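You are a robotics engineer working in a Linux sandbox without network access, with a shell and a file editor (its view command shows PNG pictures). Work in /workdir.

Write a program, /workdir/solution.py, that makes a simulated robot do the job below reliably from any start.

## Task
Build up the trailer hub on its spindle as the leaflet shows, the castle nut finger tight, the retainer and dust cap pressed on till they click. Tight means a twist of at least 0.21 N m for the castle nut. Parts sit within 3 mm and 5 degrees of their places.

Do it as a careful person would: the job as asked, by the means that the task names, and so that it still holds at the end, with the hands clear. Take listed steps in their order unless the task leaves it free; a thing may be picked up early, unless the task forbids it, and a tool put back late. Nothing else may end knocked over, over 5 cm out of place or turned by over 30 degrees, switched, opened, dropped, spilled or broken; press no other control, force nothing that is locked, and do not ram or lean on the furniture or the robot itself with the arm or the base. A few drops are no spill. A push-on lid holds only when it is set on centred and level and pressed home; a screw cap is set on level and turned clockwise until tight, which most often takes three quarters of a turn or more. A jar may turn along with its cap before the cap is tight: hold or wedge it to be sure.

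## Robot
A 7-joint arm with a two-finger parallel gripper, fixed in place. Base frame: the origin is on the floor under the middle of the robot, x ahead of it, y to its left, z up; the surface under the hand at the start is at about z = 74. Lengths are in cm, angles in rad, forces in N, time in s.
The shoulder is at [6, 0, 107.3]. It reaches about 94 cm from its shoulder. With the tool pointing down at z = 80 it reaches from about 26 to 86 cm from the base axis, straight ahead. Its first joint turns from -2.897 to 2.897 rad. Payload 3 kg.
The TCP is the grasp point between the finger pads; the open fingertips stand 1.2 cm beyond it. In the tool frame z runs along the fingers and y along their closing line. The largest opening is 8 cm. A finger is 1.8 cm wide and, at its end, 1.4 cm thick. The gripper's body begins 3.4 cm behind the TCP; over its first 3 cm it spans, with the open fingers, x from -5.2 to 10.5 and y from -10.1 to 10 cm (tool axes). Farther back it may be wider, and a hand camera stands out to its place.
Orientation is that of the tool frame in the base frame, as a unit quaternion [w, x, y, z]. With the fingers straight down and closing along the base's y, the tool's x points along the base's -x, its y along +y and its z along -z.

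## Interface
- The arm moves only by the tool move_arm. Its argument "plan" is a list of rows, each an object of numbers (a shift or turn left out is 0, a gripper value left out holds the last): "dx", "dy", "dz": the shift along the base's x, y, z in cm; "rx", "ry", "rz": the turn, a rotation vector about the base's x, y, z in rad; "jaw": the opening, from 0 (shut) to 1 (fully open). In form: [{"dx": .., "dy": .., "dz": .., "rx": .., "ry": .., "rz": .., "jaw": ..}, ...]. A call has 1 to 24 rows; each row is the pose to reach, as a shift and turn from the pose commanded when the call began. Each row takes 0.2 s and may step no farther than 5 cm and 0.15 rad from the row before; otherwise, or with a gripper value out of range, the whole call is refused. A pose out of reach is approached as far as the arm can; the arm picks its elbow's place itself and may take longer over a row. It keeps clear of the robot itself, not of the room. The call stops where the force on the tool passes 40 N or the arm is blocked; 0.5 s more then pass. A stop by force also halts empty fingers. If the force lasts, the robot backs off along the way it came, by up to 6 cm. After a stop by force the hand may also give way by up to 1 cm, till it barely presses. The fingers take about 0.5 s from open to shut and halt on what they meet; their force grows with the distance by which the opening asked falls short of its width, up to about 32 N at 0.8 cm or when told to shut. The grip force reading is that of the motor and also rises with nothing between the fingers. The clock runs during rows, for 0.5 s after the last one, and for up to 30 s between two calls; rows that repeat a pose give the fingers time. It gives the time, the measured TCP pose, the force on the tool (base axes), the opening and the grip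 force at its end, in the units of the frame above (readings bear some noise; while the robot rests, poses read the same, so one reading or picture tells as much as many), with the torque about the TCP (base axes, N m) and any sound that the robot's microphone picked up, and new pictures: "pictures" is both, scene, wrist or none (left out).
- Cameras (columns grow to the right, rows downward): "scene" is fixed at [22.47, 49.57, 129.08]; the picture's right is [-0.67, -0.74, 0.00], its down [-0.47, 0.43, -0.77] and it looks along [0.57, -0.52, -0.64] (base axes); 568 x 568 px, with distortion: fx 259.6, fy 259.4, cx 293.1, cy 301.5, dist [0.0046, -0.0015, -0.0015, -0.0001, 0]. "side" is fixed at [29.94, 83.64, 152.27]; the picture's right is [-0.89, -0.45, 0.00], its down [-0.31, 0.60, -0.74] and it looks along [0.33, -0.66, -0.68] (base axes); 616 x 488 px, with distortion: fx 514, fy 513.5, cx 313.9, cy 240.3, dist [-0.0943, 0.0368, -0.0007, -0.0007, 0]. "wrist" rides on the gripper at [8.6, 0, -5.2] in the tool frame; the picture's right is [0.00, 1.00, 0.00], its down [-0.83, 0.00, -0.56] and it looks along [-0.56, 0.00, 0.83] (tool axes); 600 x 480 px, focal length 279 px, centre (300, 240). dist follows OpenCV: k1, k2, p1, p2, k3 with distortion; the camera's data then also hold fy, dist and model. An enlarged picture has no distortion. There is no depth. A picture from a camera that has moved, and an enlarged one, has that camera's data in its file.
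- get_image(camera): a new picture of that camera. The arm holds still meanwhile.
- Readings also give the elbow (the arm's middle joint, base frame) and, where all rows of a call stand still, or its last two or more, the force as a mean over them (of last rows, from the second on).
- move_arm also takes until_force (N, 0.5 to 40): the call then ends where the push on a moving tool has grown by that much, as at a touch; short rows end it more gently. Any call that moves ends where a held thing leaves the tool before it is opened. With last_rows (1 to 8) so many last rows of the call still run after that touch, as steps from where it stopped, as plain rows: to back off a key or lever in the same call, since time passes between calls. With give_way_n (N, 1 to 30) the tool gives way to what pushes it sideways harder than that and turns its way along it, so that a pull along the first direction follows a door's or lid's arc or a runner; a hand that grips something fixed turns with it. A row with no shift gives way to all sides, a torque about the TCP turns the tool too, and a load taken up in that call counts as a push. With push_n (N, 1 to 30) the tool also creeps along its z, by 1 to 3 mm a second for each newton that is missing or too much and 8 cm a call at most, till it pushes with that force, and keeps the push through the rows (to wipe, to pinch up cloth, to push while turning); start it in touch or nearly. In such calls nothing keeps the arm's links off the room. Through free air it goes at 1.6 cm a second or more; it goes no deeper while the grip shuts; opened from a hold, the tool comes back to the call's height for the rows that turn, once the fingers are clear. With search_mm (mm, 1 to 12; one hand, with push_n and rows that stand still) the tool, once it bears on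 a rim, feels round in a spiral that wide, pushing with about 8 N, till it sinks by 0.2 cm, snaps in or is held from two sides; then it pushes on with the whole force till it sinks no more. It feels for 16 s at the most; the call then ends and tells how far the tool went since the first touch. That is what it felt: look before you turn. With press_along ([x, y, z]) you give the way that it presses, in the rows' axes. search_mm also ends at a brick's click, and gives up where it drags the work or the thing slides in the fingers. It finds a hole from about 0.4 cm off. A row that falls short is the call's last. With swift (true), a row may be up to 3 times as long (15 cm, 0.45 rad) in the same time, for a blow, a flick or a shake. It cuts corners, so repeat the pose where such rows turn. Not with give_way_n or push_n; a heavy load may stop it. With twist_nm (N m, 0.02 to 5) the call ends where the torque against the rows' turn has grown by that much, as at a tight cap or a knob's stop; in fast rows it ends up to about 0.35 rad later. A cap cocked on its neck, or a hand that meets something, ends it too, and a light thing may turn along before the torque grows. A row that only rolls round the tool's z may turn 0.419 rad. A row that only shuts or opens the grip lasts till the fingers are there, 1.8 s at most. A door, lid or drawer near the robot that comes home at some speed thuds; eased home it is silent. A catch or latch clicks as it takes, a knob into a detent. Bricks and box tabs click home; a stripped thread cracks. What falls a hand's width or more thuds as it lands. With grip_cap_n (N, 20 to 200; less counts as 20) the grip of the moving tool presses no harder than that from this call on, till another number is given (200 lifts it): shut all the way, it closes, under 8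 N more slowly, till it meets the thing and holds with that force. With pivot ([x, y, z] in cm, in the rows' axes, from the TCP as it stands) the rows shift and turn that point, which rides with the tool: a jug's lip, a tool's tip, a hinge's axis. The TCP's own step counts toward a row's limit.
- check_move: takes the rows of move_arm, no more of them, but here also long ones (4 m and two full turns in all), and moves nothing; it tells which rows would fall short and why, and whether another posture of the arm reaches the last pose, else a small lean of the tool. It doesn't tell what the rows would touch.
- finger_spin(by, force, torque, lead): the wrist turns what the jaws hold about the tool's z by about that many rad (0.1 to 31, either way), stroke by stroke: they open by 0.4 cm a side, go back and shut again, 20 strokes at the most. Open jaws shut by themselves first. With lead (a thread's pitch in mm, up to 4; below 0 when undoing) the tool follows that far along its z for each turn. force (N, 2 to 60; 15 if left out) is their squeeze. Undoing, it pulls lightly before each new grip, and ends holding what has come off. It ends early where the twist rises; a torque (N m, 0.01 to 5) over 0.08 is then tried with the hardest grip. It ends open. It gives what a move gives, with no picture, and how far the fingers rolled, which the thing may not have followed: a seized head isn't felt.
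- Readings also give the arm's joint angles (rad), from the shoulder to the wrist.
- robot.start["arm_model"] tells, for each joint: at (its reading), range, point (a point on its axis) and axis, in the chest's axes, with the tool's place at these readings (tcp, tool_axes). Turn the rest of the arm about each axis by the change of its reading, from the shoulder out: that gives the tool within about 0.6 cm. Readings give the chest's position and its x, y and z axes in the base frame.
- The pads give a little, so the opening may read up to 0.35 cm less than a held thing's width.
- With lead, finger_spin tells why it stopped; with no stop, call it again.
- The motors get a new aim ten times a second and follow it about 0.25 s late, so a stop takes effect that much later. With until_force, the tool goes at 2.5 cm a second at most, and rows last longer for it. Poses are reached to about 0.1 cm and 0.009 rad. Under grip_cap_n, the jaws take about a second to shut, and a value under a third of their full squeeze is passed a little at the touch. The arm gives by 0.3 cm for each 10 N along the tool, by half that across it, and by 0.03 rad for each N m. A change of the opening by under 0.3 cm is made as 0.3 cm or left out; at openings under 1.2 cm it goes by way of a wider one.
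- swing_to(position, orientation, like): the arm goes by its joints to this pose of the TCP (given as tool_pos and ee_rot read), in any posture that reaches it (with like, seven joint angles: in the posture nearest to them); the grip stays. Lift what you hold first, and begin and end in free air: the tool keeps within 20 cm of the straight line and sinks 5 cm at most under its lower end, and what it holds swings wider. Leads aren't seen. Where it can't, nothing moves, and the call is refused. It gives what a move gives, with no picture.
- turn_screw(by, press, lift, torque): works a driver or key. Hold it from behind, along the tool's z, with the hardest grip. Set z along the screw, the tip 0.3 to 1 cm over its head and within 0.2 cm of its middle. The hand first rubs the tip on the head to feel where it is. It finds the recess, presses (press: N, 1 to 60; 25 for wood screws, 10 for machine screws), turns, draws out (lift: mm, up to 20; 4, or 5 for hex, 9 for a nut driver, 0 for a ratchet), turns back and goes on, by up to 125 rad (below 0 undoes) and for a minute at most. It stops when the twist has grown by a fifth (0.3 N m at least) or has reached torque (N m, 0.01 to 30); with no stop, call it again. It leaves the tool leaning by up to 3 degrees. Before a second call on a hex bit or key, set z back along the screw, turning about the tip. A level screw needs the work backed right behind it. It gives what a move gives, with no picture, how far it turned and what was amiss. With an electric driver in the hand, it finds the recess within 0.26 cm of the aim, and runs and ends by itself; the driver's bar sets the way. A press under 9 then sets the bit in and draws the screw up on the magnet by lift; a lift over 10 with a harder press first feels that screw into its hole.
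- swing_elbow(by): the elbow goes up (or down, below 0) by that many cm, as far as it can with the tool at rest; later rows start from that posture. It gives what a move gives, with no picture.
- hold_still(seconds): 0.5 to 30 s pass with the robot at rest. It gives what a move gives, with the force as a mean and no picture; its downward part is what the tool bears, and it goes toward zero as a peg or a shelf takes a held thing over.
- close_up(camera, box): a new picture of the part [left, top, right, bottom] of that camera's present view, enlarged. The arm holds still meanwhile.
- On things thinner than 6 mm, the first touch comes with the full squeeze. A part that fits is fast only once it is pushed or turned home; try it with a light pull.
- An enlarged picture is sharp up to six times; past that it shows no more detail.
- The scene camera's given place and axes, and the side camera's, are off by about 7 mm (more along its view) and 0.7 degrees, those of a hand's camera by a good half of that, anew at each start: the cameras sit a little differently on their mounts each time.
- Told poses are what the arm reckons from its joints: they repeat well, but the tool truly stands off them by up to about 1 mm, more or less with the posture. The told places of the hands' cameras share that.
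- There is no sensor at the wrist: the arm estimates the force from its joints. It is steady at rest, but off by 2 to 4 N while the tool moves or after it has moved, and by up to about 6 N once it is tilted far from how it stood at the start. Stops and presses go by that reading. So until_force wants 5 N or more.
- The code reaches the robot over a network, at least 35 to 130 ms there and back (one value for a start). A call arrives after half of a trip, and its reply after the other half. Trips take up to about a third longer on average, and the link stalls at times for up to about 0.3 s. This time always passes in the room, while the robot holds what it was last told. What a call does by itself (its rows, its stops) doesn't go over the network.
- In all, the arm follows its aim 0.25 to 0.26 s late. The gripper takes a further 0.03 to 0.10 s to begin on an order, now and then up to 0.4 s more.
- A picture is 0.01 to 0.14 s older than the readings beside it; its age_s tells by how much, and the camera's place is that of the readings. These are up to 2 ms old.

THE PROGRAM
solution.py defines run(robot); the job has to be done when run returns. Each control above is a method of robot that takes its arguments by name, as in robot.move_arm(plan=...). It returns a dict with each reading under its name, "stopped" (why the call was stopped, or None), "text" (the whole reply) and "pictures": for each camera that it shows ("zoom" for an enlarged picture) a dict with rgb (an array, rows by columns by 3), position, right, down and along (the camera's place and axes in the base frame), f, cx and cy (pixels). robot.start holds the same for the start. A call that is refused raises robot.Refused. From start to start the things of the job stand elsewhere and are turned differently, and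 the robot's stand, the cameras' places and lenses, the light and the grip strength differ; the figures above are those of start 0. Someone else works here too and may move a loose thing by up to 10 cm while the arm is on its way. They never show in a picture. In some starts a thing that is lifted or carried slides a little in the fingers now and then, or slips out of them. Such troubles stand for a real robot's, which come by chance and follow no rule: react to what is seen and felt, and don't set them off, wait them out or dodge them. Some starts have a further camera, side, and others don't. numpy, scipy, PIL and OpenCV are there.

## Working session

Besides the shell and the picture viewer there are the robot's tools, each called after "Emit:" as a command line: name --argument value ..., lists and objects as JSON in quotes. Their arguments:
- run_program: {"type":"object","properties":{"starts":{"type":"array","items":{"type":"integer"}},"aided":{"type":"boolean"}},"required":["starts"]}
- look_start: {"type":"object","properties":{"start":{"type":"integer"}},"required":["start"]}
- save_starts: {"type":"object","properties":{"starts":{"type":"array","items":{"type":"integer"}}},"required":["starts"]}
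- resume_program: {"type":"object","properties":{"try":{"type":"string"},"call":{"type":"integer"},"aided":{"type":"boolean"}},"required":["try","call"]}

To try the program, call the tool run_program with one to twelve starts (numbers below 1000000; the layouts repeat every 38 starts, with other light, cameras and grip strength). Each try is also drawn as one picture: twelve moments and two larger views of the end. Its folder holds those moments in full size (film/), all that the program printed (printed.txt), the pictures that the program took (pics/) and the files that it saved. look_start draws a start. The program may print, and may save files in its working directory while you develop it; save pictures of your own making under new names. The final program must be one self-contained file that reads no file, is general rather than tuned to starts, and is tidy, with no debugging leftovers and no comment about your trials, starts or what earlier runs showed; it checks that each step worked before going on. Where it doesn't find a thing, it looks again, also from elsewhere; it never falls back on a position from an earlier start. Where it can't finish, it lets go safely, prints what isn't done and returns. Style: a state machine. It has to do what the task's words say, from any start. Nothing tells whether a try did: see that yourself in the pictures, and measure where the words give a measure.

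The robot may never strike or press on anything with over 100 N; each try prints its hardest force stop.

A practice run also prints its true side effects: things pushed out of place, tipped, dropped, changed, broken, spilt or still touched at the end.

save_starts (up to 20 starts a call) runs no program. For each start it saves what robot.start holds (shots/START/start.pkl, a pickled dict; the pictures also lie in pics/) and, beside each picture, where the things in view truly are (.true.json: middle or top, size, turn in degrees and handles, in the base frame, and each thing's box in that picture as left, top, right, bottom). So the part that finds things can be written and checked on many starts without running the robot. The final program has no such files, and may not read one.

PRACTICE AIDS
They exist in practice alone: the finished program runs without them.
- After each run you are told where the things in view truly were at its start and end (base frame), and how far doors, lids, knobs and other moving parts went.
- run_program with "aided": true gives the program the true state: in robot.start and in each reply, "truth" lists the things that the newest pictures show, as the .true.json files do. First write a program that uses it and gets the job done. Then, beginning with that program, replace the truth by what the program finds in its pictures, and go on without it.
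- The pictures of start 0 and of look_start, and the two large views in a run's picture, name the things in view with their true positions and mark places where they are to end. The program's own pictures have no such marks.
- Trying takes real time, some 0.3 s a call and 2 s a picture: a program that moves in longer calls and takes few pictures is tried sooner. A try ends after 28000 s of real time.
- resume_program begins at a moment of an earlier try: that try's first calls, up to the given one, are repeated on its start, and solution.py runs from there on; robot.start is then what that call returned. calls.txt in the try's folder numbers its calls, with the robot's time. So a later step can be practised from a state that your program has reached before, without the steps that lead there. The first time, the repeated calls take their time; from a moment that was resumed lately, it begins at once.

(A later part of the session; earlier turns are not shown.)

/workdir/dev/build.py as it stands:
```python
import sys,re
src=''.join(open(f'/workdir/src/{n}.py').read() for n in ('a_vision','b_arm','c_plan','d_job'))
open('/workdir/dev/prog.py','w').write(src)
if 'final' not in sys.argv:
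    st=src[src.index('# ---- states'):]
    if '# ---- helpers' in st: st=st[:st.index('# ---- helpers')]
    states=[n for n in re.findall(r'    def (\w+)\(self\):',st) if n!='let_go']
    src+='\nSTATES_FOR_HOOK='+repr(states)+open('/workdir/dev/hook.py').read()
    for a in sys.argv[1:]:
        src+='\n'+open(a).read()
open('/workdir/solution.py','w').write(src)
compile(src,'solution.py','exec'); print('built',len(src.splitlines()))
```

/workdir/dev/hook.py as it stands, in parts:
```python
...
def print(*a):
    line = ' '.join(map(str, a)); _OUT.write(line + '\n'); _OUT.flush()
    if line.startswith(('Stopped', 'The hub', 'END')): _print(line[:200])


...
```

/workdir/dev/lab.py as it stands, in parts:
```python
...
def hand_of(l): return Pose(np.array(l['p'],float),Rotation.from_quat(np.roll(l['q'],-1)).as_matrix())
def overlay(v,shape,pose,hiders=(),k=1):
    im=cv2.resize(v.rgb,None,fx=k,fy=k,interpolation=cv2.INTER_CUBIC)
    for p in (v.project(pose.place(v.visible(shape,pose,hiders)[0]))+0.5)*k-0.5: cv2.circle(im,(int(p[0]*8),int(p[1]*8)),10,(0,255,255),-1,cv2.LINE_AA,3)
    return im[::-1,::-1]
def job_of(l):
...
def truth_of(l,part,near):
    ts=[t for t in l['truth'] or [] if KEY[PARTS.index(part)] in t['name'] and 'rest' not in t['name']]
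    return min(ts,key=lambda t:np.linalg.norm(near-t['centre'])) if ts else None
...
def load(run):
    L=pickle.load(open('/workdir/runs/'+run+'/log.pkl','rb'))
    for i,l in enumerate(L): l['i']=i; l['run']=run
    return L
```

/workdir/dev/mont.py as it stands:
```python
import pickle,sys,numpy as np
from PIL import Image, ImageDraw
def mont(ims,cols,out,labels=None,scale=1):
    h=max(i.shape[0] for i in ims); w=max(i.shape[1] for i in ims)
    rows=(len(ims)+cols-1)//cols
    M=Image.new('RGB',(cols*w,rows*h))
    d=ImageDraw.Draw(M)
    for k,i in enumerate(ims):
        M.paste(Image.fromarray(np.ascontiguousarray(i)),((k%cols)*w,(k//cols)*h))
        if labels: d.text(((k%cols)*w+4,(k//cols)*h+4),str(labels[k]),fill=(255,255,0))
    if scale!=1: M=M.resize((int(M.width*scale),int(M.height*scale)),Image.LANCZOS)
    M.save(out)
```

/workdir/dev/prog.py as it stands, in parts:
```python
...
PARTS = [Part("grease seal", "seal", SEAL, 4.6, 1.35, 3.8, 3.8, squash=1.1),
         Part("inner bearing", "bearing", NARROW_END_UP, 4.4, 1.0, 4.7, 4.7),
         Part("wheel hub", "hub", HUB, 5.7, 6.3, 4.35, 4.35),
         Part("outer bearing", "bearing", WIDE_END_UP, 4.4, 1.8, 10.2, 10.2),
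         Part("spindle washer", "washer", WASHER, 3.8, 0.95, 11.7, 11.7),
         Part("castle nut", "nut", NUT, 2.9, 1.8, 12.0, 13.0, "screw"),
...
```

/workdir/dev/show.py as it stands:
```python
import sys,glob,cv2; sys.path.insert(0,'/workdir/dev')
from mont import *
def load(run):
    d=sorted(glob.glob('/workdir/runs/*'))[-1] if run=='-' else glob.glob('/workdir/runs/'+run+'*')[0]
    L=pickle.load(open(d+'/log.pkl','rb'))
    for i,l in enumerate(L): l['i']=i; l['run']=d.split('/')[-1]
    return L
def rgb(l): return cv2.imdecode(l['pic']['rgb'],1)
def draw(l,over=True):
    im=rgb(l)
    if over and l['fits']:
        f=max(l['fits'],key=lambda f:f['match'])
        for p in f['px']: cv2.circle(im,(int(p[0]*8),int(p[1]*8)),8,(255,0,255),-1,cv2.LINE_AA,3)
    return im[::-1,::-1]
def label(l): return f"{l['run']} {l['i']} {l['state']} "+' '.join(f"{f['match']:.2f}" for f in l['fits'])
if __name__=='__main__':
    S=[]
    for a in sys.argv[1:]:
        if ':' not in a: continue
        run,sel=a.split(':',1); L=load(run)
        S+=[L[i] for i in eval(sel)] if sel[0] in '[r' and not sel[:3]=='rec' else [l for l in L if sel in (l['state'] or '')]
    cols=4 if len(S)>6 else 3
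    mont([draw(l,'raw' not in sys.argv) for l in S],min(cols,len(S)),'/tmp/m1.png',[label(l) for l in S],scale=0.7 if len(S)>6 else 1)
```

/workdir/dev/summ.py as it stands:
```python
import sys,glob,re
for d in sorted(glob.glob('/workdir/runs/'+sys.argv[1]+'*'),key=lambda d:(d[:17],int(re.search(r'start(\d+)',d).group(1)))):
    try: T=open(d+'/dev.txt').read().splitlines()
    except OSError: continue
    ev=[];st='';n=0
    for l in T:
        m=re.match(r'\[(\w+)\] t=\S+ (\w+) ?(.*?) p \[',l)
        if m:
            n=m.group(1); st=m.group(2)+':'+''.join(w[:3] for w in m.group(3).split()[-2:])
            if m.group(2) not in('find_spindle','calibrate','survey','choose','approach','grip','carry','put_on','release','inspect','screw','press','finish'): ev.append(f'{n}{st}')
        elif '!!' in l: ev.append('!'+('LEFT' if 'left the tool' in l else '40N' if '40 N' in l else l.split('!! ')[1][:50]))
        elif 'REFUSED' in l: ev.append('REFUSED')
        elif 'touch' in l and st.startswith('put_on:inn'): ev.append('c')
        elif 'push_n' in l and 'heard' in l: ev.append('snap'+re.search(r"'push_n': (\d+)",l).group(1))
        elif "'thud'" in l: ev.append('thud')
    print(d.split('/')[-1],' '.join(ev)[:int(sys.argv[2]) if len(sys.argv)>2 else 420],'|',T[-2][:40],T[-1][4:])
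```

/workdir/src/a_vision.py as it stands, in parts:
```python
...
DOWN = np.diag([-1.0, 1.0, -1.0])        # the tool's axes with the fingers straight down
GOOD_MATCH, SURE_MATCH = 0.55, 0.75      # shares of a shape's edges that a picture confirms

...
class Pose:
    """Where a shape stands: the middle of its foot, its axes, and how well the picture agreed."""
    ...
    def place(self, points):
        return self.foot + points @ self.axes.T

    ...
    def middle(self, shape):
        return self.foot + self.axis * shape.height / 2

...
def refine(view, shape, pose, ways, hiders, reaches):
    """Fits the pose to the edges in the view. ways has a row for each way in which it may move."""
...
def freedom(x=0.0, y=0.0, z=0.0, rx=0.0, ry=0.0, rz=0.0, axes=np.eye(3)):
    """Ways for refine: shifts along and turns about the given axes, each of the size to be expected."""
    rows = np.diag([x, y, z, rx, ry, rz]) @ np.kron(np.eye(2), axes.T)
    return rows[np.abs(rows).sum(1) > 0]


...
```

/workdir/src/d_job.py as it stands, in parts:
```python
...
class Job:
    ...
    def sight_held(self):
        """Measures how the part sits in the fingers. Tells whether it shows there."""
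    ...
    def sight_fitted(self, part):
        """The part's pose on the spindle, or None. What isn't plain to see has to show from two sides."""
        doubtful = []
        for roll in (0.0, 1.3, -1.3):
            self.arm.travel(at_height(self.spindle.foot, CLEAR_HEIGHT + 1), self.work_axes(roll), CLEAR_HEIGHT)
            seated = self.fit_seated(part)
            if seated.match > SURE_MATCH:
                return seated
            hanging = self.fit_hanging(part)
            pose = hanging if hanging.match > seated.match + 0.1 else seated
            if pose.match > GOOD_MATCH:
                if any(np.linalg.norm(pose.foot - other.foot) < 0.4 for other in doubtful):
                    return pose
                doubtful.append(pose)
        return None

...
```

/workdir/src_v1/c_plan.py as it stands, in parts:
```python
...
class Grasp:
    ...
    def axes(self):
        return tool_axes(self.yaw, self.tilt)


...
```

```bash
cd /workdir && sed -i 's/GOOD_MATCH, SURE_MATCH = 0.55, 0.75/GOOD_MATCH, SURE_MATCH = 0.6, 0.75 /' src/a_vision.py && sed -i 's/if any(np.linalg.norm(pose.foot - other.foot) < 0.4 for other in doubtful):/if any(part.lies_alike(pose, other) for other in doubtful):/' src/d_job.py && python dev/build.py && cat > dev/t.py <<'E'
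from lab import *
ims=[];lab=[]
for r,i,k,op in (('020_start15',58,5,2.75),('020_start14',64,7,4.55)):
    L=load(r); l=L[i]; j,v=job_of(l); p=j.part=PARTS[k]; j.arm.opening=op; h=j.arm.pose
    g=[m for m in L[:i] if m['state'].startswith('grip')][-1]; f=g['fits'][0]; gh=hand_of(g)
    j.held=Pose(np.array([0,0,p.grip]),gh.axes.T@f['axes']); t0=time.time(); ok=j.sight_held()
    q=Pose(h.place(j.held.foot),h.axes@j.held.axes); t=truth_of(l,p,q.foot)
    print(r,ok,j.held.foot,j.held.axis,q.middle(p.shape)-t['centre'],t['tilt'],round(time.time()-t0,1),refine(v,p.shape,q,freedom(.01,.01,.01),(),(2,)).match)
    ims.append(overlay(v,p.shape,q).copy()); lab.append(r)
mont(ims,2,'/tmp/m1.png',lab,scale=0.8)
E
python dev/t.py
```

```text
built 1484Traceback (most recent call last):
  File "/workdir/dev/t.py", line 5, in <module>
    g=[m for m in L[:i] if m['state'].startswith('grip')][-1]; f=g['fits'][0]; gh=hand_of(g)
                           ^^^^^^^^^^^^^^^^^^^^^
AttributeError: 'NoneType' object has no attribute 'startswith'
```

View /tmp/m1.png

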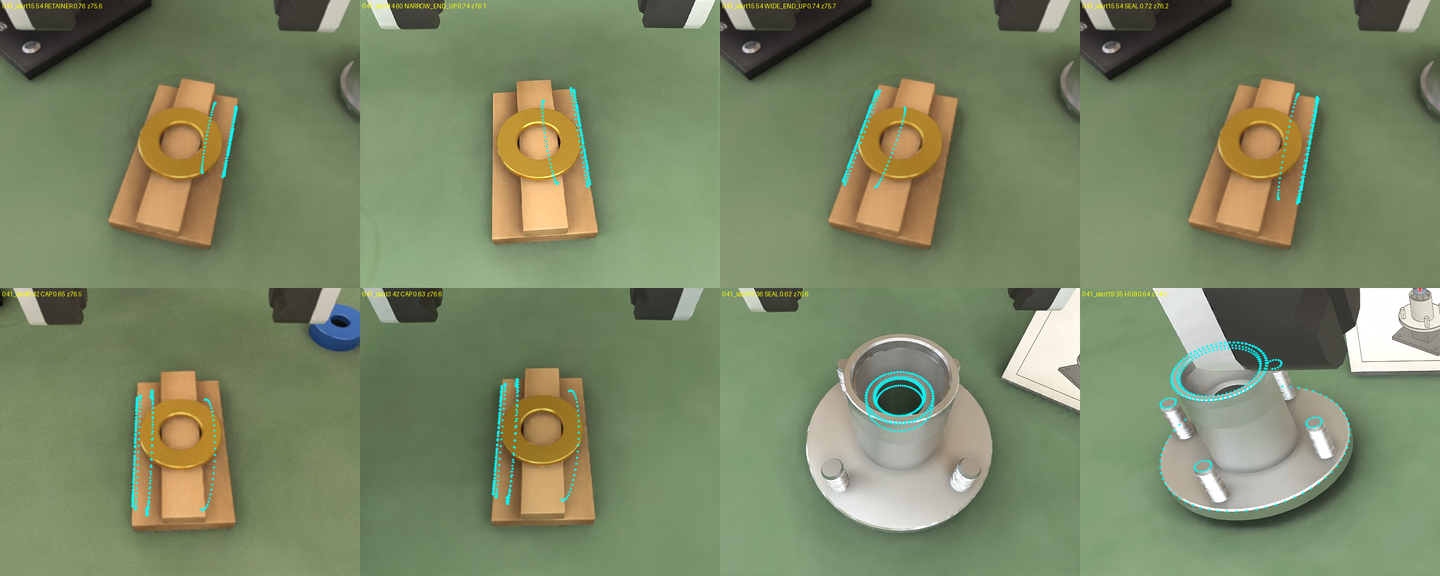

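```bash
cd /workdir && sed -i "s/if m\['state'\].startswith/if (m['state'] or '').startswith/" dev/t.py && python dev/t.py
```

```text
020_start15 False [0.  0.  1.8] [-0.  0. -1.] [-0.24  0.08  0.05] 2 0.9 0.1340909090909091
020_start14 True [-0.12 -0.09  2.49] [-0.  0. -1.] [-0.08 -0.04 -0.1 ] 0 0.6 0.9307692307692308
```

Emit:
run_program --starts '[3,38,39,40,42,43,44,45]' --aided true

```text
start 3: the program ran to its end; ended at 582 s after 306 calls; force stops 0; side effects: none; picture: runs/042_start3/film.png
truly, at the start (base frame, cm): grease seal middle [26.3, 52.5, 74.4], turned 145.0 degrees; taper bearing middle [45.5, 38.4, 74.7], turned -41.0 degrees; wheel hub middle [42.9, 67.7, 78.0], turned 139.0 degrees; taper bearing middle [61.6, 29.0, 74.8], turned 113.0 degrees; spindle washer middle [78.9, 23.4, 75.7], turned 103.0 degrees; castle nut middle [80.2, 47.1, 74.9], turned -51.0 degrees; nut retainer middle [53.2, 33.1, 74.5], turned -17.0 degrees; dust cap middle [70.0, 35.1, 75.6], turned -154.0 degrees
truly, at the end (base frame, cm): grease seal middle [58.7, 44.5, 78.2], turned 64.0 degrees; taper bearing middle [58.7, 44.5, 79.5], turned -68.0 degrees; wheel hub middle [58.7, 44.5, 82.4], turned 128.0 degrees; taper bearing middle [58.7, 44.5, 85.0], turned 66.0 degrees; spindle washer middle [58.7, 44.5, 85.9], turned 131.0 degrees; castle nut middle [58.7, 44.5, 86.9], turned -62.0 degrees; nut retainer middle [58.7, 44.5, 88.0], turned -41.0 degrees; dust cap middle [58.7, 44.5, 87.4], turned -144.0 degrees; leaflet middle [82.2, 67.3, 87.3], turned -44.0 degrees
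The hub is built up.
END t 582.4 calls 306 pictures 83 cpu 63

start 38: the program ran to its end; ended at 525 s after 272 calls; force stops 0; side effects: none; picture: runs/042_start38/film.png
truly, at the start (base frame, cm): grease seal middle [65.9, 40.1, 74.4], turned -76.0 degrees; taper bearing middle [54.8, 38.3, 74.7], turned -135.0 degrees; wheel hub middle [78.3, 21.4, 78.0], turned 174.0 degrees; taper bearing middle [53.0, 20.4, 74.8], turned 64.0 degrees; spindle washer middle [68.8, 8.3, 75.7], turned 73.0 degrees; castle nut middle [72.1, 47.2, 74.9], turned 79.0 degrees; nut retainer middle [51.6, 10.5, 74.5], turned 12.0 degrees; dust cap middle [79.3, 34.3, 75.6], turned 13.0 degrees
truly, at the end (base frame, cm): grease seal middle [68.0, 25.0, 78.2], turned -107.0 degrees; taper bearing middle [68.0, 25.0, 79.5], turned -157.0 degrees; wheel hub middle [67.9, 25.0, 82.4], turned 21.0 degrees; taper bearing middle [67.9, 25.0, 85.0], turned 67.0 degrees; spindle washer middle [68.0, 25.0, 85.9], turned 111.0 degrees; castle nut middle [68.0, 25.0, 86.9], turned 61.0 degrees; nut retainer middle [68.0, 25.0, 88.0], turned 20.0 degrees; dust cap middle [68.0, 25.0, 87.4], turned -170.0 degrees; washer rest middle [68.8, 8.3, 74.8], turned -17.0 degrees; leaflet middle [100.6, 30.0, 87.3], turned -90.0 degrees
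The hub is built up.
END t 524.6 calls 272 pictures 71 cpu 39

start 39: the program ran to its end; ended at 429 s after 208 calls; force stops 0; side effects: none; picture: runs/042_start39/film.png
truly, at the start (base frame, cm): grease seal middle [69.4, 35.9, 74.4], turned 91.0 degrees; taper bearing middle [60.6, 42.9, 74.7], turned -8.0 degrees; wheel hub middle [75.8, 15.2, 78.0], turned 92.0 degrees; taper bearing middle [59.8, 5.9, 74.8], turned 68.0 degrees; spindle washer middle [61.0, -11.3, 75.7], turned 106.0 degrees; castle nut middle [44.8, -8.5, 74.9], turned 111.0 degrees; nut retainer middle [69.5, -5.3, 74.5], turned -105.0 degrees; dust cap middle [48.8, 25.2, 75.6], turned 141.0 degrees; washer rest middle [61.0, -11.3, 74.8], turned 16.0 degrees
truly, at the end (base frame, cm): grease seal middle [63.0, 20.0, 78.2], turned 82.0 degrees; taper bearing middle [63.0, 20.0, 79.5], turned -22.0 degrees; wheel hub middle [63.0, 20.0, 82.4], turned -160.0 degrees; taper bearing middle [63.0, 20.0, 85.0], turned 21.0 degrees; spindle washer middle [63.0, 20.1, 85.9], turned 112.0 degrees; castle nut middle [63.0, 20.0, 86.9], turned 151.0 degrees; nut retainer middle [63.0, 20.0, 88.0], turned -84.0 degrees; dust cap middle [63.0, 20.0, 87.4], turned 159.0 degrees; leaflet middle [94.9, 25.5, 87.3], turned -86.0 degrees
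The hub is built up.
END t 429.2 calls 208 pictures 58 cpu 32

start 40: the program ran to its end; ended at 859 s after 226 calls; force stops 0; side effects: none; picture: runs/042_start40/film.png
truly, at the start (base frame, cm): grease seal middle [55.1, 32.2, 74.4], turned 101.0 degrees; taper bearing middle [62.5, 47.6, 74.7], turned -86.0 degrees; wheel hub middle [76.5, 46.9, 78.0], turned -140.0 degrees; taper bearing middle [70.5, 10.1, 74.8], turned 80.0 degrees; spindle washer middle [52.8, 9.9, 75.7], turned 76.0 degrees; castle nut middle [85.8, 24.8, 74.9], turned 39.0 degrees; nut retainer middle [83.3, 14.3, 74.5], turned -83.0 degrees; dust cap middle [58.4, 40.2, 75.6], turned 18.0 degrees; washer rest middle [52.8, 9.9, 74.8], turned -14.0 degrees
truly, at the end (base frame, cm): grease seal middle [68.0, 30.0, 78.2], turned 96.0 degrees; taper bearing middle [68.0, 30.0, 79.5], turned -88.0 degrees; wheel hub middle [82.3, 38.9, 78.4], turned -139.0 degrees; taper bearing middle [70.5, 10.1, 74.8], turned 80.0 degrees; spindle washer middle [52.8, 9.9, 75.7], turned 76.0 degrees; castle nut middle [65.7, 1.7, 74.9], turned 31.0 degrees; nut retainer middle [83.3, 14.3, 74.5], turned -83.0 degrees; dust cap middle [58.4, 40.2, 75.6], turned 18.0 degrees; washer rest middle [52.8, 9.9, 74.8], turned -14.0 degrees; leaflet middle [99.6, 31.5, 87.3], turned -90.0 degrees
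Stopped: the wheel hub wasn't found. Not fitted: wheel hub, outer bearing, spindle washer, castle nut, nut retainer, dust cap.
END t 858.8 calls 226 pictures 131 cpu 718

start 42: the program ran to its end; ended at 556 s after 277 calls; force stops 0; side effects: none; picture: runs/042_start42/film.png
truly, at the start (base frame, cm): grease seal middle [66.5, 63.1, 74.4], turned 159.0 degrees; taper bearing middle [45.8, 48.9, 74.7], turned 113.0 degrees; wheel hub middle [71.3, 42.7, 78.0], turned 101.0 degrees; taper bearing middle [64.2, 8.1, 74.8], turned 107.0 degrees; spindle washer middle [50.3, 5.1, 75.7], turned 119.0 degrees; castle nut middle [74.9, 15.2, 74.9], turned 175.0 degrees; nut retainer middle [76.6, 5.9, 74.5], turned 111.0 degrees; dust cap middle [54.9, 16.0, 75.6], turned 9.0 degrees; washer rest middle [50.3, 5.1, 74.8], turned 29.0 degrees
truly, at the end (base frame, cm): grease seal middle [68.0, 25.0, 78.2], turned 3.0 degrees; taper bearing middle [68.0, 25.0, 79.5], turned 90.0 degrees; wheel hub middle [68.0, 24.9, 82.4], turned 113.0 degrees; taper bearing middle [68.0, 25.0, 85.0], turned 91.0 degrees; spindle washer middle [68.0, 25.0, 85.9], turned 113.0 degrees; castle nut middle [68.0, 25.0, 86.9], turned 39.0 degrees; nut retainer middle [68.0, 25.0, 88.0], turned 128.0 degrees; dust cap middle [68.0, 24.9, 87.4], turned 13.0 degrees; leaflet middle [94.2, 30.1, 87.3], turned -81.0 degrees; washer rest middle [50.3, 5.1, 74.8], turned 29.0 degrees
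The hub is built up.
END t 556.4 calls 277 pictures 73 cpu 40

start 43: the program ran to its end; ended at 1403 s after 697 calls; force stops 1, the hardest at 40 N; side effects: none; picture: runs/042_start43/film.png
truly, at the start (base frame, cm): grease seal middle [57.5, 43.0, 74.4], turned -35.0 degrees; taper bearing middle [74.3, 48.7, 74.7], turned 77.0 degrees; wheel hub middle [72.7, 35.6, 78.0], turned 163.0 degrees; taper bearing middle [47.2, 4.4, 74.8], turned 101.0 degrees; spindle washer middle [56.7, -8.6, 75.7], turned 71.0 degrees; castle nut middle [60.9, -19.3, 74.9], turned 131.0 degrees; nut retainer middle [80.3, 10.0, 74.5], turned 47.0 degrees; dust cap middle [48.6, 19.0, 75.6], turned -47.0 degrees; washer rest middle [56.7, -8.6, 74.8], turned -19.0 degrees
truly, at the end (base frame, cm): grease seal middle [63.0, 20.0, 78.2], turned -58.0 degrees; taper bearing middle [63.0, 20.0, 79.5], turned 135.0 degrees; wheel hub middle [62.9, 20.0, 82.4], turned 109.0 degrees; taper bearing middle [63.0, 20.0, 85.0], turned 114.0 degrees; spindle washer middle [62.9, 20.0, 85.9], turned 111.0 degrees; castle nut middle [63.0, 20.0, 86.9], turned 159.0 degrees; nut retainer middle [63.0, 20.0, 88.1], turned -75.0 degrees; dust cap middle [33.2, 40.7, 75.6], turned -22.0 degrees
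Stopped: the dust cap couldn't be fitted. Not fitted: dust cap.
END t 1402.5 calls 697 pictures 257 cpu 437

start 44: the program ran to its end; ended at 479 s after 238 calls; force stops 0; side effects: none; picture: runs/042_start44/film.png
truly, at the start (base frame, cm): grease seal middle [51.2, 0.3, 74.4], turned -120.0 degrees; taper bearing middle [47.9, 11.6, 74.7], turned 131.0 degrees; wheel hub middle [72.1, 15.4, 78.0], turned -30.0 degrees; taper bearing middle [58.3, -12.4, 74.8], turned 113.0 degrees; spindle washer middle [69.0, -21.1, 75.7], turned 89.0 degrees; castle nut middle [47.1, -34.0, 74.9], turned 157.0 degrees; nut retainer middle [76.3, -3.0, 74.5], turned 161.0 degrees; dust cap middle [43.5, -9.2, 75.6], turned 177.0 degrees; washer rest middle [69.0, -21.1, 74.8], turned -1.0 degrees
truly, at the end (base frame, cm): grease seal middle [63.0, 0.0, 78.2], turned -64.0 degrees; taper bearing middle [63.0, 0.0, 79.5], turned 113.0 degrees; wheel hub middle [63.0, 0.0, 82.4], turned 0.0 degrees; taper bearing middle [63.0, 0.0, 85.0], turned 51.0 degrees; spindle washer middle [63.1, 0.0, 85.9], turned 92.0 degrees; castle nut middle [63.0, 0.0, 86.9], turned -164.0 degrees; nut retainer middle [63.0, 0.0, 88.0], turned 134.0 degrees; dust cap middle [63.0, 0.0, 87.4], turned -169.0 degrees; washer rest middle [69.0, -21.1, 74.8], turned -1.0 degrees; leaflet middle [94.1, -7.6, 87.3], turned -93.0 degrees
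The hub is built up.
END t 479.4 calls 238 pictures 65 cpu 35

start 45: the program ran to its end; ended at 475 s after 233 calls; force stops 0; side effects: none; picture: runs/042_start45/film.png
truly, at the start (base frame, cm): grease seal middle [78.2, 26.1, 74.4], turned -131.0 degrees; taper bearing middle [53.8, 26.1, 74.7], turned 103.0 degrees; wheel hub middle [68.1, 54.1, 78.0], turned 124.0 degrees; taper bearing middle [74.8, 16.8, 74.8], turned 113.0 degrees; spindle washer middle [60.8, 0.5, 75.7], turned 100.0 degrees; castle nut middle [63.9, 12.8, 74.9], turned 110.0 degrees; nut retainer middle [51.3, 11.0, 74.5], turned -78.0 degrees; dust cap middle [71.0, 6.3, 75.6], turned 71.0 degrees
truly, at the end (base frame, cm): grease seal middle [68.0, 30.0, 78.2], turned 120.0 degrees; taper bearing middle [68.0, 30.0, 79.5], turned 107.0 degrees; wheel hub middle [68.0, 30.0, 82.4], turned 118.0 degrees; taper bearing middle [68.0, 30.0, 85.0], turned 41.0 degrees; spindle washer middle [68.0, 30.0, 85.9], turned 119.0 degrees; castle nut middle [68.0, 30.0, 86.9], turned 96.0 degrees; nut retainer middle [68.0, 30.0, 88.0], turned -66.0 degrees; dust cap middle [68.0, 30.0, 87.5], turned 92.0 degrees; leaflet middle [97.5, 24.9, 87.3], turned -89.0 degrees
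The hub is built up.
END t 475.3 calls 233 pictures 63 cpu 38
```

```bash
cd /workdir && python dev/summ.py 042 400; grep -n "HUB\|whe" runs/042_start40/dev.txt | cut -c1-140 | head -24; awk '/approach nut retainer/{c++} c>=1' runs/042_start43/dev.txt | grep -v "survey\|choose" | cut -c1-190 | head -60
```

```text
042_start3 thud !LEFT 61recover:innbea 107set_down:duscap 127set_down:casnut snap30 !LEFT 261recover:duscap thud !LEFT 277recover:duscap snap30 | The hub is built up. t 582.4 calls 306 pictures 83 cpu 63
042_start38 82set_down:spiwas 169set_down:casnut snap30 238set_down:duscap snap20 | The hub is built up. t 524.6 calls 272 pictures 71 cpu 39
042_start39 c snap30 snap20 | The hub is built up. t 429.2 calls 208 pictures 58 cpu 32
042_start40 c 83set_down:casnut !LEFT 84recover:casnut 99set_down:casnut 119set_down:whehub thud !LEFT 121recover:whehub 170hunt:whehub !GiveUp the wheel hub wasn't found | Stopped: the wheel hub wasn't found. Not t 858.8 calls 226 pictures 131 cpu 718
042_start42 38set_down:gresea !Interrupted the pose is out of reach 45recover:gresea !Interrupted the part isn't there 56recover:gresea 115set_down:casnut !LEFT 159recover:outbea snap30 snap20 | The hub is built up. t 556.4 calls 277 pictures 73 cpu 40
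042_start43 63set_down:whehub 83set_down:innbea !LEFT 103recover:innbea !LEFT 120recover:innbea !LEFT 158recover:whehub thud !LEFT 261recover:nutret 281set_down:nutret 303set_down:nutret snap30 snap30 406set_down:duscap thud !LEFT 409recover:duscap 427set_down:duscap 570set_down:duscap thud !LEFT 592recover:duscap 610set_down:duscap 653set_down:duscap !LEFT 674recover:duscap !40N 689set_down:duscap | Stopped: the dust cap couldn't be fitted t 1402.5 calls 697 pictures 257 cpu 437
042_start44 !Interrupted the part isn't there 33recover:gresea 92set_down:nutret snap30 snap20 | The hub is built up. t 479.4 calls 238 pictures 65 cpu 35
042_start45 c 87set_down:whehub snap30 snap20 | The hub is built up. t 475.3 calls 233 pictures 63 cpu 38
15:    fit[13] HUB [76.55 46.9  74.02] tilt 0.0 m 0.94 err [0.05 0.   0.02] true tilt 0
74:[109] t=152.2 approach wheel hub p [ 43.97  29.99 110.  ] op 5.18
75:    fit[37] HUB [76.5  46.88 74.  ] tilt 0.0 m 0.95 err [ 0.   -0.02 -0.  ] true tilt 0
77:[113] t=159.1 grip wheel hub p [76.55 46.92 87.29] op 7.69
78:    fit[38] HUB [76.5  46.85 73.97] tilt 0.0 m 0.90 err [ 0.   -0.05 -0.03] true tilt 0
79:[119] t=168.8 set_down wheel hub p [76.57 46.92 82.58] op 5.66 held [ 2.09 -0.02  5.95] [-0.33  0.01 -0.95]
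82:[121] t=171.8 recover wheel hub p [67.35 49.82 96.05] op 0.36 held [ 2.09 -0.02  5.95] [-0.33  0.01 -0.95]
83:[122] t=173.1 survey wheel hub p [67.39 49.78 96.07] op 8.0
84:    fit[40] HUB [80.85 39.81 74.  ] tilt 0.0 m 0.10 err [-1.45  0.91 -0.4 ] true tilt 120
85:    fit[41] HUB [90.59 18.18 74.  ] tilt 0.0 m 0.07 err [  8.29 -20.72  -0.4 ] true tilt 120
86:    fit[42] HUB [89.21 23.12 74.  ] tilt 0.0 m 0.06 err [  6.91 -15.78  -0.4 ] true tilt 120
87:    fit[43] HUB [84.72 40.64 74.  ] tilt 0.0 m 0.10 err [ 2.42  1.74 -0.4 ] true tilt 120
88:    fallen[43] HUB [81.01 39.66 74.87] tilt 18.5 m 0.11 err [-2.38  1.41  0.27] true tilt 120
89:    fit[44] HUB [90.58 18.19 74.  ] tilt 0.0 m 0.11 err [  8.28 -20.71  -0.4 ] true tilt 120
90:    fallen[44] HUB [88.82 18.87 74.48] tilt 8.1 m 0.19 err [  7.09 -20.06   0.04] true tilt 120
91:    fit[45] HUB [89.07 22.76 74.  ] tilt 0.0 m 0.04 err [  6.77 -16.14  -0.4 ] true tilt 120
92:    fallen[45] HUB [88.13 23.41 74.99] tilt 18.9 m 0.24 err [  5.2  -16.62   0.37] true tilt 120
93:    fit[47] HUB [84.78 41.17 74.  ] tilt 0.0 m 0.11 err [ 2.48  2.27 -0.4 ] true tilt 120
94:    fit[48] HUB [86.84 16.6  74.  ] tilt 0.0 m 0.08 err [  4.54 -22.3   -0.4 ] true tilt 120
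95:    fit[49] HUB [87.03 26.06 74.  ] tilt 0.0 m 0.09 err [  4.73 -12.84  -0.4 ] true tilt 120
96:    fit[50] HUB [84.82 41.2  74.  ] tilt 0.0 m 0.12 err [ 2.52  2.3  -0.4 ] true tilt 120
97:    fallen[50] HUB [84.17 41.93 74.53] tilt 7.9 m 0.18 err [1.9  2.47 0.09] true tilt 120
98:    fit[51] HUB [89.97 16.22 74.  ] tilt 0.0 m 0.06 err [  7.67 -22.68  -0.4 ] true tilt 120
99:    fallen[51] HUB [91.12 17.52 74.86] tilt 18.7 m 0.17 err [  8.16 -20.28   0.25] true tilt 120
[249] t=493.1 approach nut retainer p [ 38.98  19.88 110.01] op 5.22
    fit[69] RETAINER [80.19  9.89 74.  ] tilt 0.0 m 0.89 err [-0.11 -0.11  0.02] true tilt 0
    grasp roll -0.00 tilt -0.00 shift [0.   0.   0.83] cost 1.4 direct True
[253] t=500.5 grip nut retainer p [80.19  9.84 82.32] op 5.22
    fit[70] RETAINER [80.19  9.86 73.96] tilt 0.0 m 0.92 err [-0.11 -0.14 -0.02] true tilt 0
[259] t=509.3 carry nut retainer p [80.2   9.84 77.29] op 3.16 held [-0.02  0.    1.33] [ 0.  0. -1.]
      261 move_arm {} p [70.34, 15.54, 92.08] F [0.7, -1.3, 0.3] op 0.0 {'row 3: the held thing left the tool', 'heard': 'thud'}
   !! Interrupted stopped in row 3: the held thing left the tool; the commanded pose is now the measured one
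[261] t=512.3 recover nut retainer p [70.34 15.54 92.08] op 0.0 held [-0.02  0.    1.33] [ 0.  0. -1.]
    fit[72] RETAINER [72.01 13.5  74.  ] tilt 0.0 m 0.62 err [-0.09 -0.2   0.02] true tilt 180
[266] t=516.7 approach nut retainer p [ 38.87  19.95 109.94] op 5.54
    fit[73] RETAINER [72.09 13.54 74.03] tilt 0.0 m 0.63 err [-0.01 -0.16  0.05] true tilt 180
    fallen[73] RETAINER [72.09 13.54 75.07] tilt 180.0 m 1.00 err [-0.01 -0.16  0.05] true tilt 180
    fit[74] RETAINER [72.07 13.5  74.03] tilt 0.0 m 0.62 err [-0.03 -0.2   0.05] true tilt 180
    fallen[74] RETAINER [72.07 13.51 75.06] tilt 180.0 m 1.00 err [-0.03 -0.19  0.04] true tilt 180
    grasp roll 2.09 tilt 0.50 shift [0.   0.   0.76] cost 25.7 direct False
[275] t=536.8 grip nut retainer p [72.12 13.56 82.33] op 5.25
    fit[75] RETAINER [72.13 13.44 75.01] tilt 180.0 m 0.99 err [ 0.03 -0.26 -0.01] true tilt 180
[281] t=554.2 set_down nut retainer p [72.18 13.4  77.4 ] op 3.19 held [0.16 0.   0.44] [ 0.48 -0.    0.88]
      286 move_arm {'until_force': 6.0} p [60.81, -0.14, 75.96] F [0.9, 0.0, 0.8] op 3.19 {"row 14: touch; the commanded pose now lies on the row's line, as far
    fit[77] RETAINER [60.7   0.41 74.  ] tilt 0.0 m 0.16 err [ 0.7  -0.69 -1.08] true tilt 90
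    fit[78] RETAINER [60.89  0.43 74.  ] tilt 0.0 m 0.16 err [ 0.89 -0.67 -1.08] true tilt 90
    fallen[78] RETAINER [60.35  1.05 75.76] tilt 89.7 m 0.93 err [-0.17 -0.05  0.17] true tilt 90
[293] t=573.4 approach nut retainer p [ 38.89  19.98 110.02] op 5.57
    fit[79] RETAINER [60.91  1.05 74.01] tilt 0.0 m 0.22 err [ 0.91 -0.05 -1.07] true tilt 90
    fallen[79] RETAINER [60.33  1.07 75.63] tilt 90.0 m 0.89 err [-0.19 -0.03  0.03] true tilt 90
    grasp roll -0.03 tilt 0.50 shift [0. 0. 0.] cost 5.0 direct False
[297] t=586.4 grip nut retainer p [59.82  1.05 82.77] op 5.28
    fit[80] RETAINER [60.35  1.07 75.58] tilt 89.5 m 0.96 err [-0.17 -0.03 -0.02] true tilt 90
[303] t=602.5 set_down nut retainer p [59.85  1.06 77.5 ] op 3.16 held [-0.47 -0.    0.2 ] [ 0.87  0.   -0.49]
      307 move_arm {'until_force': 6.0} p [53.61, -15.1, 75.93] F [-0.7, 3.1, 6.1] op 3.16 {"row 14: touch; the commanded pose now lies on the row's line, as far
    fit[82] RETAINER [ 53.74 -15.34  74.01] tilt 0.0 m 0.81 err [-0.16 -0.04  0.03] true tilt 0
[313] t=619.8 approach nut retainer p [ 38.95  19.92 110.04] op 5.57
    fit[83] RETAINER [ 53.66 -15.29  74.  ] tilt 0.0 m 0.88 err [-0.24  0.01  0.02] true tilt 0
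    grasp roll -0.00 tilt -0.00 shift [0.   0.   0.83] cost 0.0 direct True
[317] t=626.8 grip nut retainer p [ 53.72 -15.3   82.35] op 5.28
    fit[84] RETAINER [ 53.64 -15.29  73.95] tilt 0.0 m 0.97 err [-0.26  0.01 -0.03] true tilt 0
[323] t=635.8 carry nut retainer p [ 53.62 -15.25  77.25] op 3.13 held [-0.03  0.    1.34] [ 0. -0. -1.]
    fit[85] RETAINER [63.02 19.93 90.74] tilt 0.3 m 0.99 err [-0.18 -0.07 -0.04] true tilt 0
[326] t=640.2 put_on nut retainer p [62.97 19.91 92.1 ] op 3.13 held [-0.05  0.    1.36] [ 0. -0. -1.]
      328 move_arm {'until_force': 6} p [62.89, 19.89, 88.88] F [0.2, -1.9, 0.6] op 3.13 {"row 6: touch; the commanded pose now lies on the row's line, as far 
[328] t=644.8 press nut retainer p [62.89 19.89 88.88] op 3.13 held [-0.05  0.    1.36] [ 0. -0. -1.]
      329 move_arm {'push_n': 10, 'give_way_n': 3} p [62.9, 19.88, 88.87] F [-1.1, -1.7, 9.7] op 3.13 {}
      330 move_arm {'push_n': 20, 'give_way_n': 3} p [62.89, 19.89, 88.84] F [-0.2, -1.8, 18.7] op 3.13 {}
      331 move_arm {'push_n': 30, 'give_way_n': 3} p [62.86, 19.9, 88.66] F [-0.4, -2.6, 29.6] op 3.1 {'heard': 'snap'}
[333] t=654.0 inspect nut retainer p [62.59 19.8  91.49] op 5.6
    fit[86] RETAINER [62.87 19.88 87.44] tilt 0.1 m 0.92 err [-0.13 -0.12 -0.04] true tilt 0
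[338] t=658.6 approach dust cap p [ 38.98  19.92 109.99] op 5.6
    fit[88] CAP [48.53 18.88 73.98] tilt 0.0 m 0.98 err [-0.07 -0.12 -0.02] true tilt 0
    grasp roll 0.00 tilt -0.00 shift [0.  0.  0.8] cost 0.0 direct True
[342] t=663.5 grip dust cap p [48.53 18.79 83.39] op 6.7
    fit[89] CAP [48.51 18.89 73.96] tilt 0.0 m 0.96 err [-0.09 -0.11 -0.04] true tilt 0
[348] t=672.3 carry dust cap p [48.39 18.91 78.3 ] op 4.67 held [-0.05 -0.    2.38] [ 0.  0. -1.]
    fit[90] CAP [63.02 19.89 90.13] tilt 1.4 m 0.94 err [-0.1  -0.07 -0.07] true tilt 2
[351] t=675.7 put_on dust cap p [63.   19.94 92.48] op 4.67 held [ 0.01 -0.05  2.35] [-0.    0.02 -1.  ]
      353 move_arm {'until_force': 6} p [62.98, 19.84, 88.49] F [-0.3, 0.4, -0.2] op 4.64 {"row 15: touch; the commanded pose now lies on the row's line, as far
[353] t=681.3 press dust cap p [62.98 19.84 88.49] op 4.64 held [ 0.01 -0.05  2.35] [-0.    0.02 -1.  ]
      354 move_arm {'push_n': 10, 'give_way_n': 3} p [62.89, 19.89, 88.18] F [-3.2, -0.8, 9.0] op 4.64 {}
      355 move_arm {'push_n': 20, 'give_way_n': 3} p [62.88, 19.87, 88.14] F [-0.8, -0.1, 19.3] op 4.64 {}
      356 move_arm {'push_n': 30, 'give_way_n': 3} p [62.87, 19.88, 88.07] F [-0.1, -0.3, 28.5] op 4.64 {'heard': 'snap'}
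```

View /workdir/runs/042_start40/film.png

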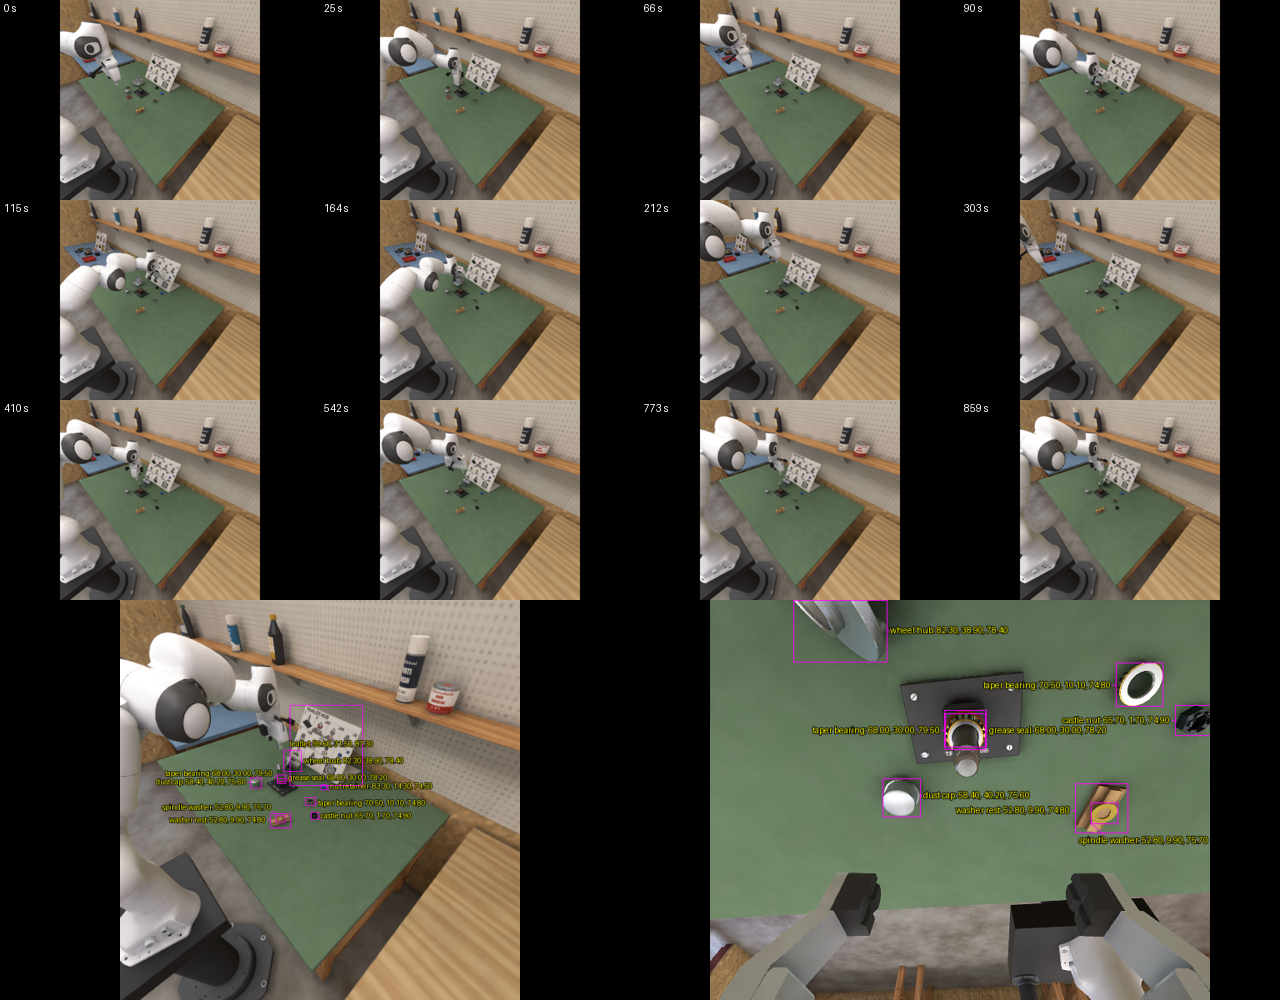

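```bash
cd /workdir && awk '/356 move_arm/{c++} c>=1' runs/042_start43/dev.txt | grep -v "survey\|choose" | cut -c1-170 | head -24; echo ...; grep -A12 "inspect dust\|take_off\|press" runs/042_start43/dev.txt | grep -v "survey\|choose" | sed -n '45,100p' | cut -c1-150 | grep -v "fallen\|approach"|head -40; python dev/show.py "042_start43:[90,91,92,93,94,95]"
```

```text
      356 move_arm {'push_n': 30, 'give_way_n': 3} p [62.87, 19.88, 88.07] F [-0.1, -0.3, 28.5] op 4.64 {'heard': 'snap'}
      358 move_arm {} p [62.55, 19.77, 90.97] F [1.7, -2.0, -1.4] op 7.05 {'heard': 'pop, pop'}
[358] t=690.2 inspect dust cap p [62.55 19.77 90.97] op 7.05
    fit[91] CAP [62.95 19.77 85.71] tilt 0.8 m 0.24 err [ 0.34 -1.3  -6.19] true tilt 1
    fit[92] CAP [62.87 20.14 86.06] tilt 24.9 m 0.38 err [-0.31 -1.3  -5.99] true tilt 1
    fit[93] CAP [63.02 19.78 85.77] tilt 1.0 m 0.30 err [ 1.24 -0.2  -6.13] true tilt 1
    fit[94] CAP [62.73 20.21 85.96] tilt 33.9 m 0.31 err [ 0.98 -0.69 -6.21] true tilt 1
    fit[95] CAP [62.97 20.02 85.7 ] tilt 0.4 m 0.26 err [-1.03 -0.59 -6.2 ] true tilt 1
    fit[96] CAP [62.74 19.69 85.83] tilt 24.1 m 0.44 err [-1.52 -0.21 -6.21] true tilt 1
    fit[98] CAP [79.7  -9.05 74.  ] tilt 0.0 m 0.11 err [ 40.6  -30.15 -33.8 ] true tilt 1
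    fit[99] CAP [80.59 49.62 74.  ] tilt 0.0 m 0.09 err [ 41.49  28.52 -33.8 ] true tilt 1
    fit[100] CAP [84.29  6.98 74.  ] tilt 0.0 m 0.05 err [ 45.19 -14.12 -33.8 ] true tilt 1
    fit[101] CAP [79.68 -8.87 74.  ] tilt 0.0 m 0.08 err [ 40.58 -29.97 -33.8 ] true tilt 1
    fallen[101] CAP [81.07 -8.63 76.57] tilt 94.2 m 0.20 err [ 41.01 -31.01 -32.94] true tilt 1
    fit[102] CAP [79.96 49.16 74.  ] tilt 0.0 m 0.09 err [ 40.86  28.06 -33.8 ] true tilt 1
    fallen[102] CAP [81.02 48.67 76.53] tilt 92.8 m 0.23 err [ 40.99  28.87 -32.95] true tilt 1
    fit[103] CAP [84.42  4.45 74.  ] tilt 0.0 m 0.05 err [ 45.32 -16.65 -33.8 ] true tilt 1
    fallen[103] CAP [80.9   7.54 74.71] tilt 20.6 m 0.20 err [ 42.36 -13.58 -33.19] true tilt 1
    fit[105] CAP [84.53 28.82 74.  ] tilt 0.0 m 0.00 err [ 23.53   7.72 -33.7 ] true tilt 1
    fit[106] CAP [85.25 18.13 74.  ] tilt 0.0 m 0.07 err [ 24.25  -2.97 -33.7 ] true tilt 1
    fit[107] CAP [60.49 17.   74.  ] tilt 0.0 m 0.23 err [ -0.51  -4.1  -33.7 ] true tilt 1
    fit[108] CAP [84.38 28.78 74.  ] tilt 0.0 m 0.02 err [ 23.38   7.68 -33.7 ] true tilt 1
    fallen[108] CAP [83.72 29.54 74.69] tilt 18.4 m 0.14 err [ 22.96   8.   -33.09] true tilt 1
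    fit[109] CAP [85.25 18.12 74.  ] tilt 0.0 m 0.07 err [ 24.25  -2.98 -33.7 ] true tilt 1
...
```

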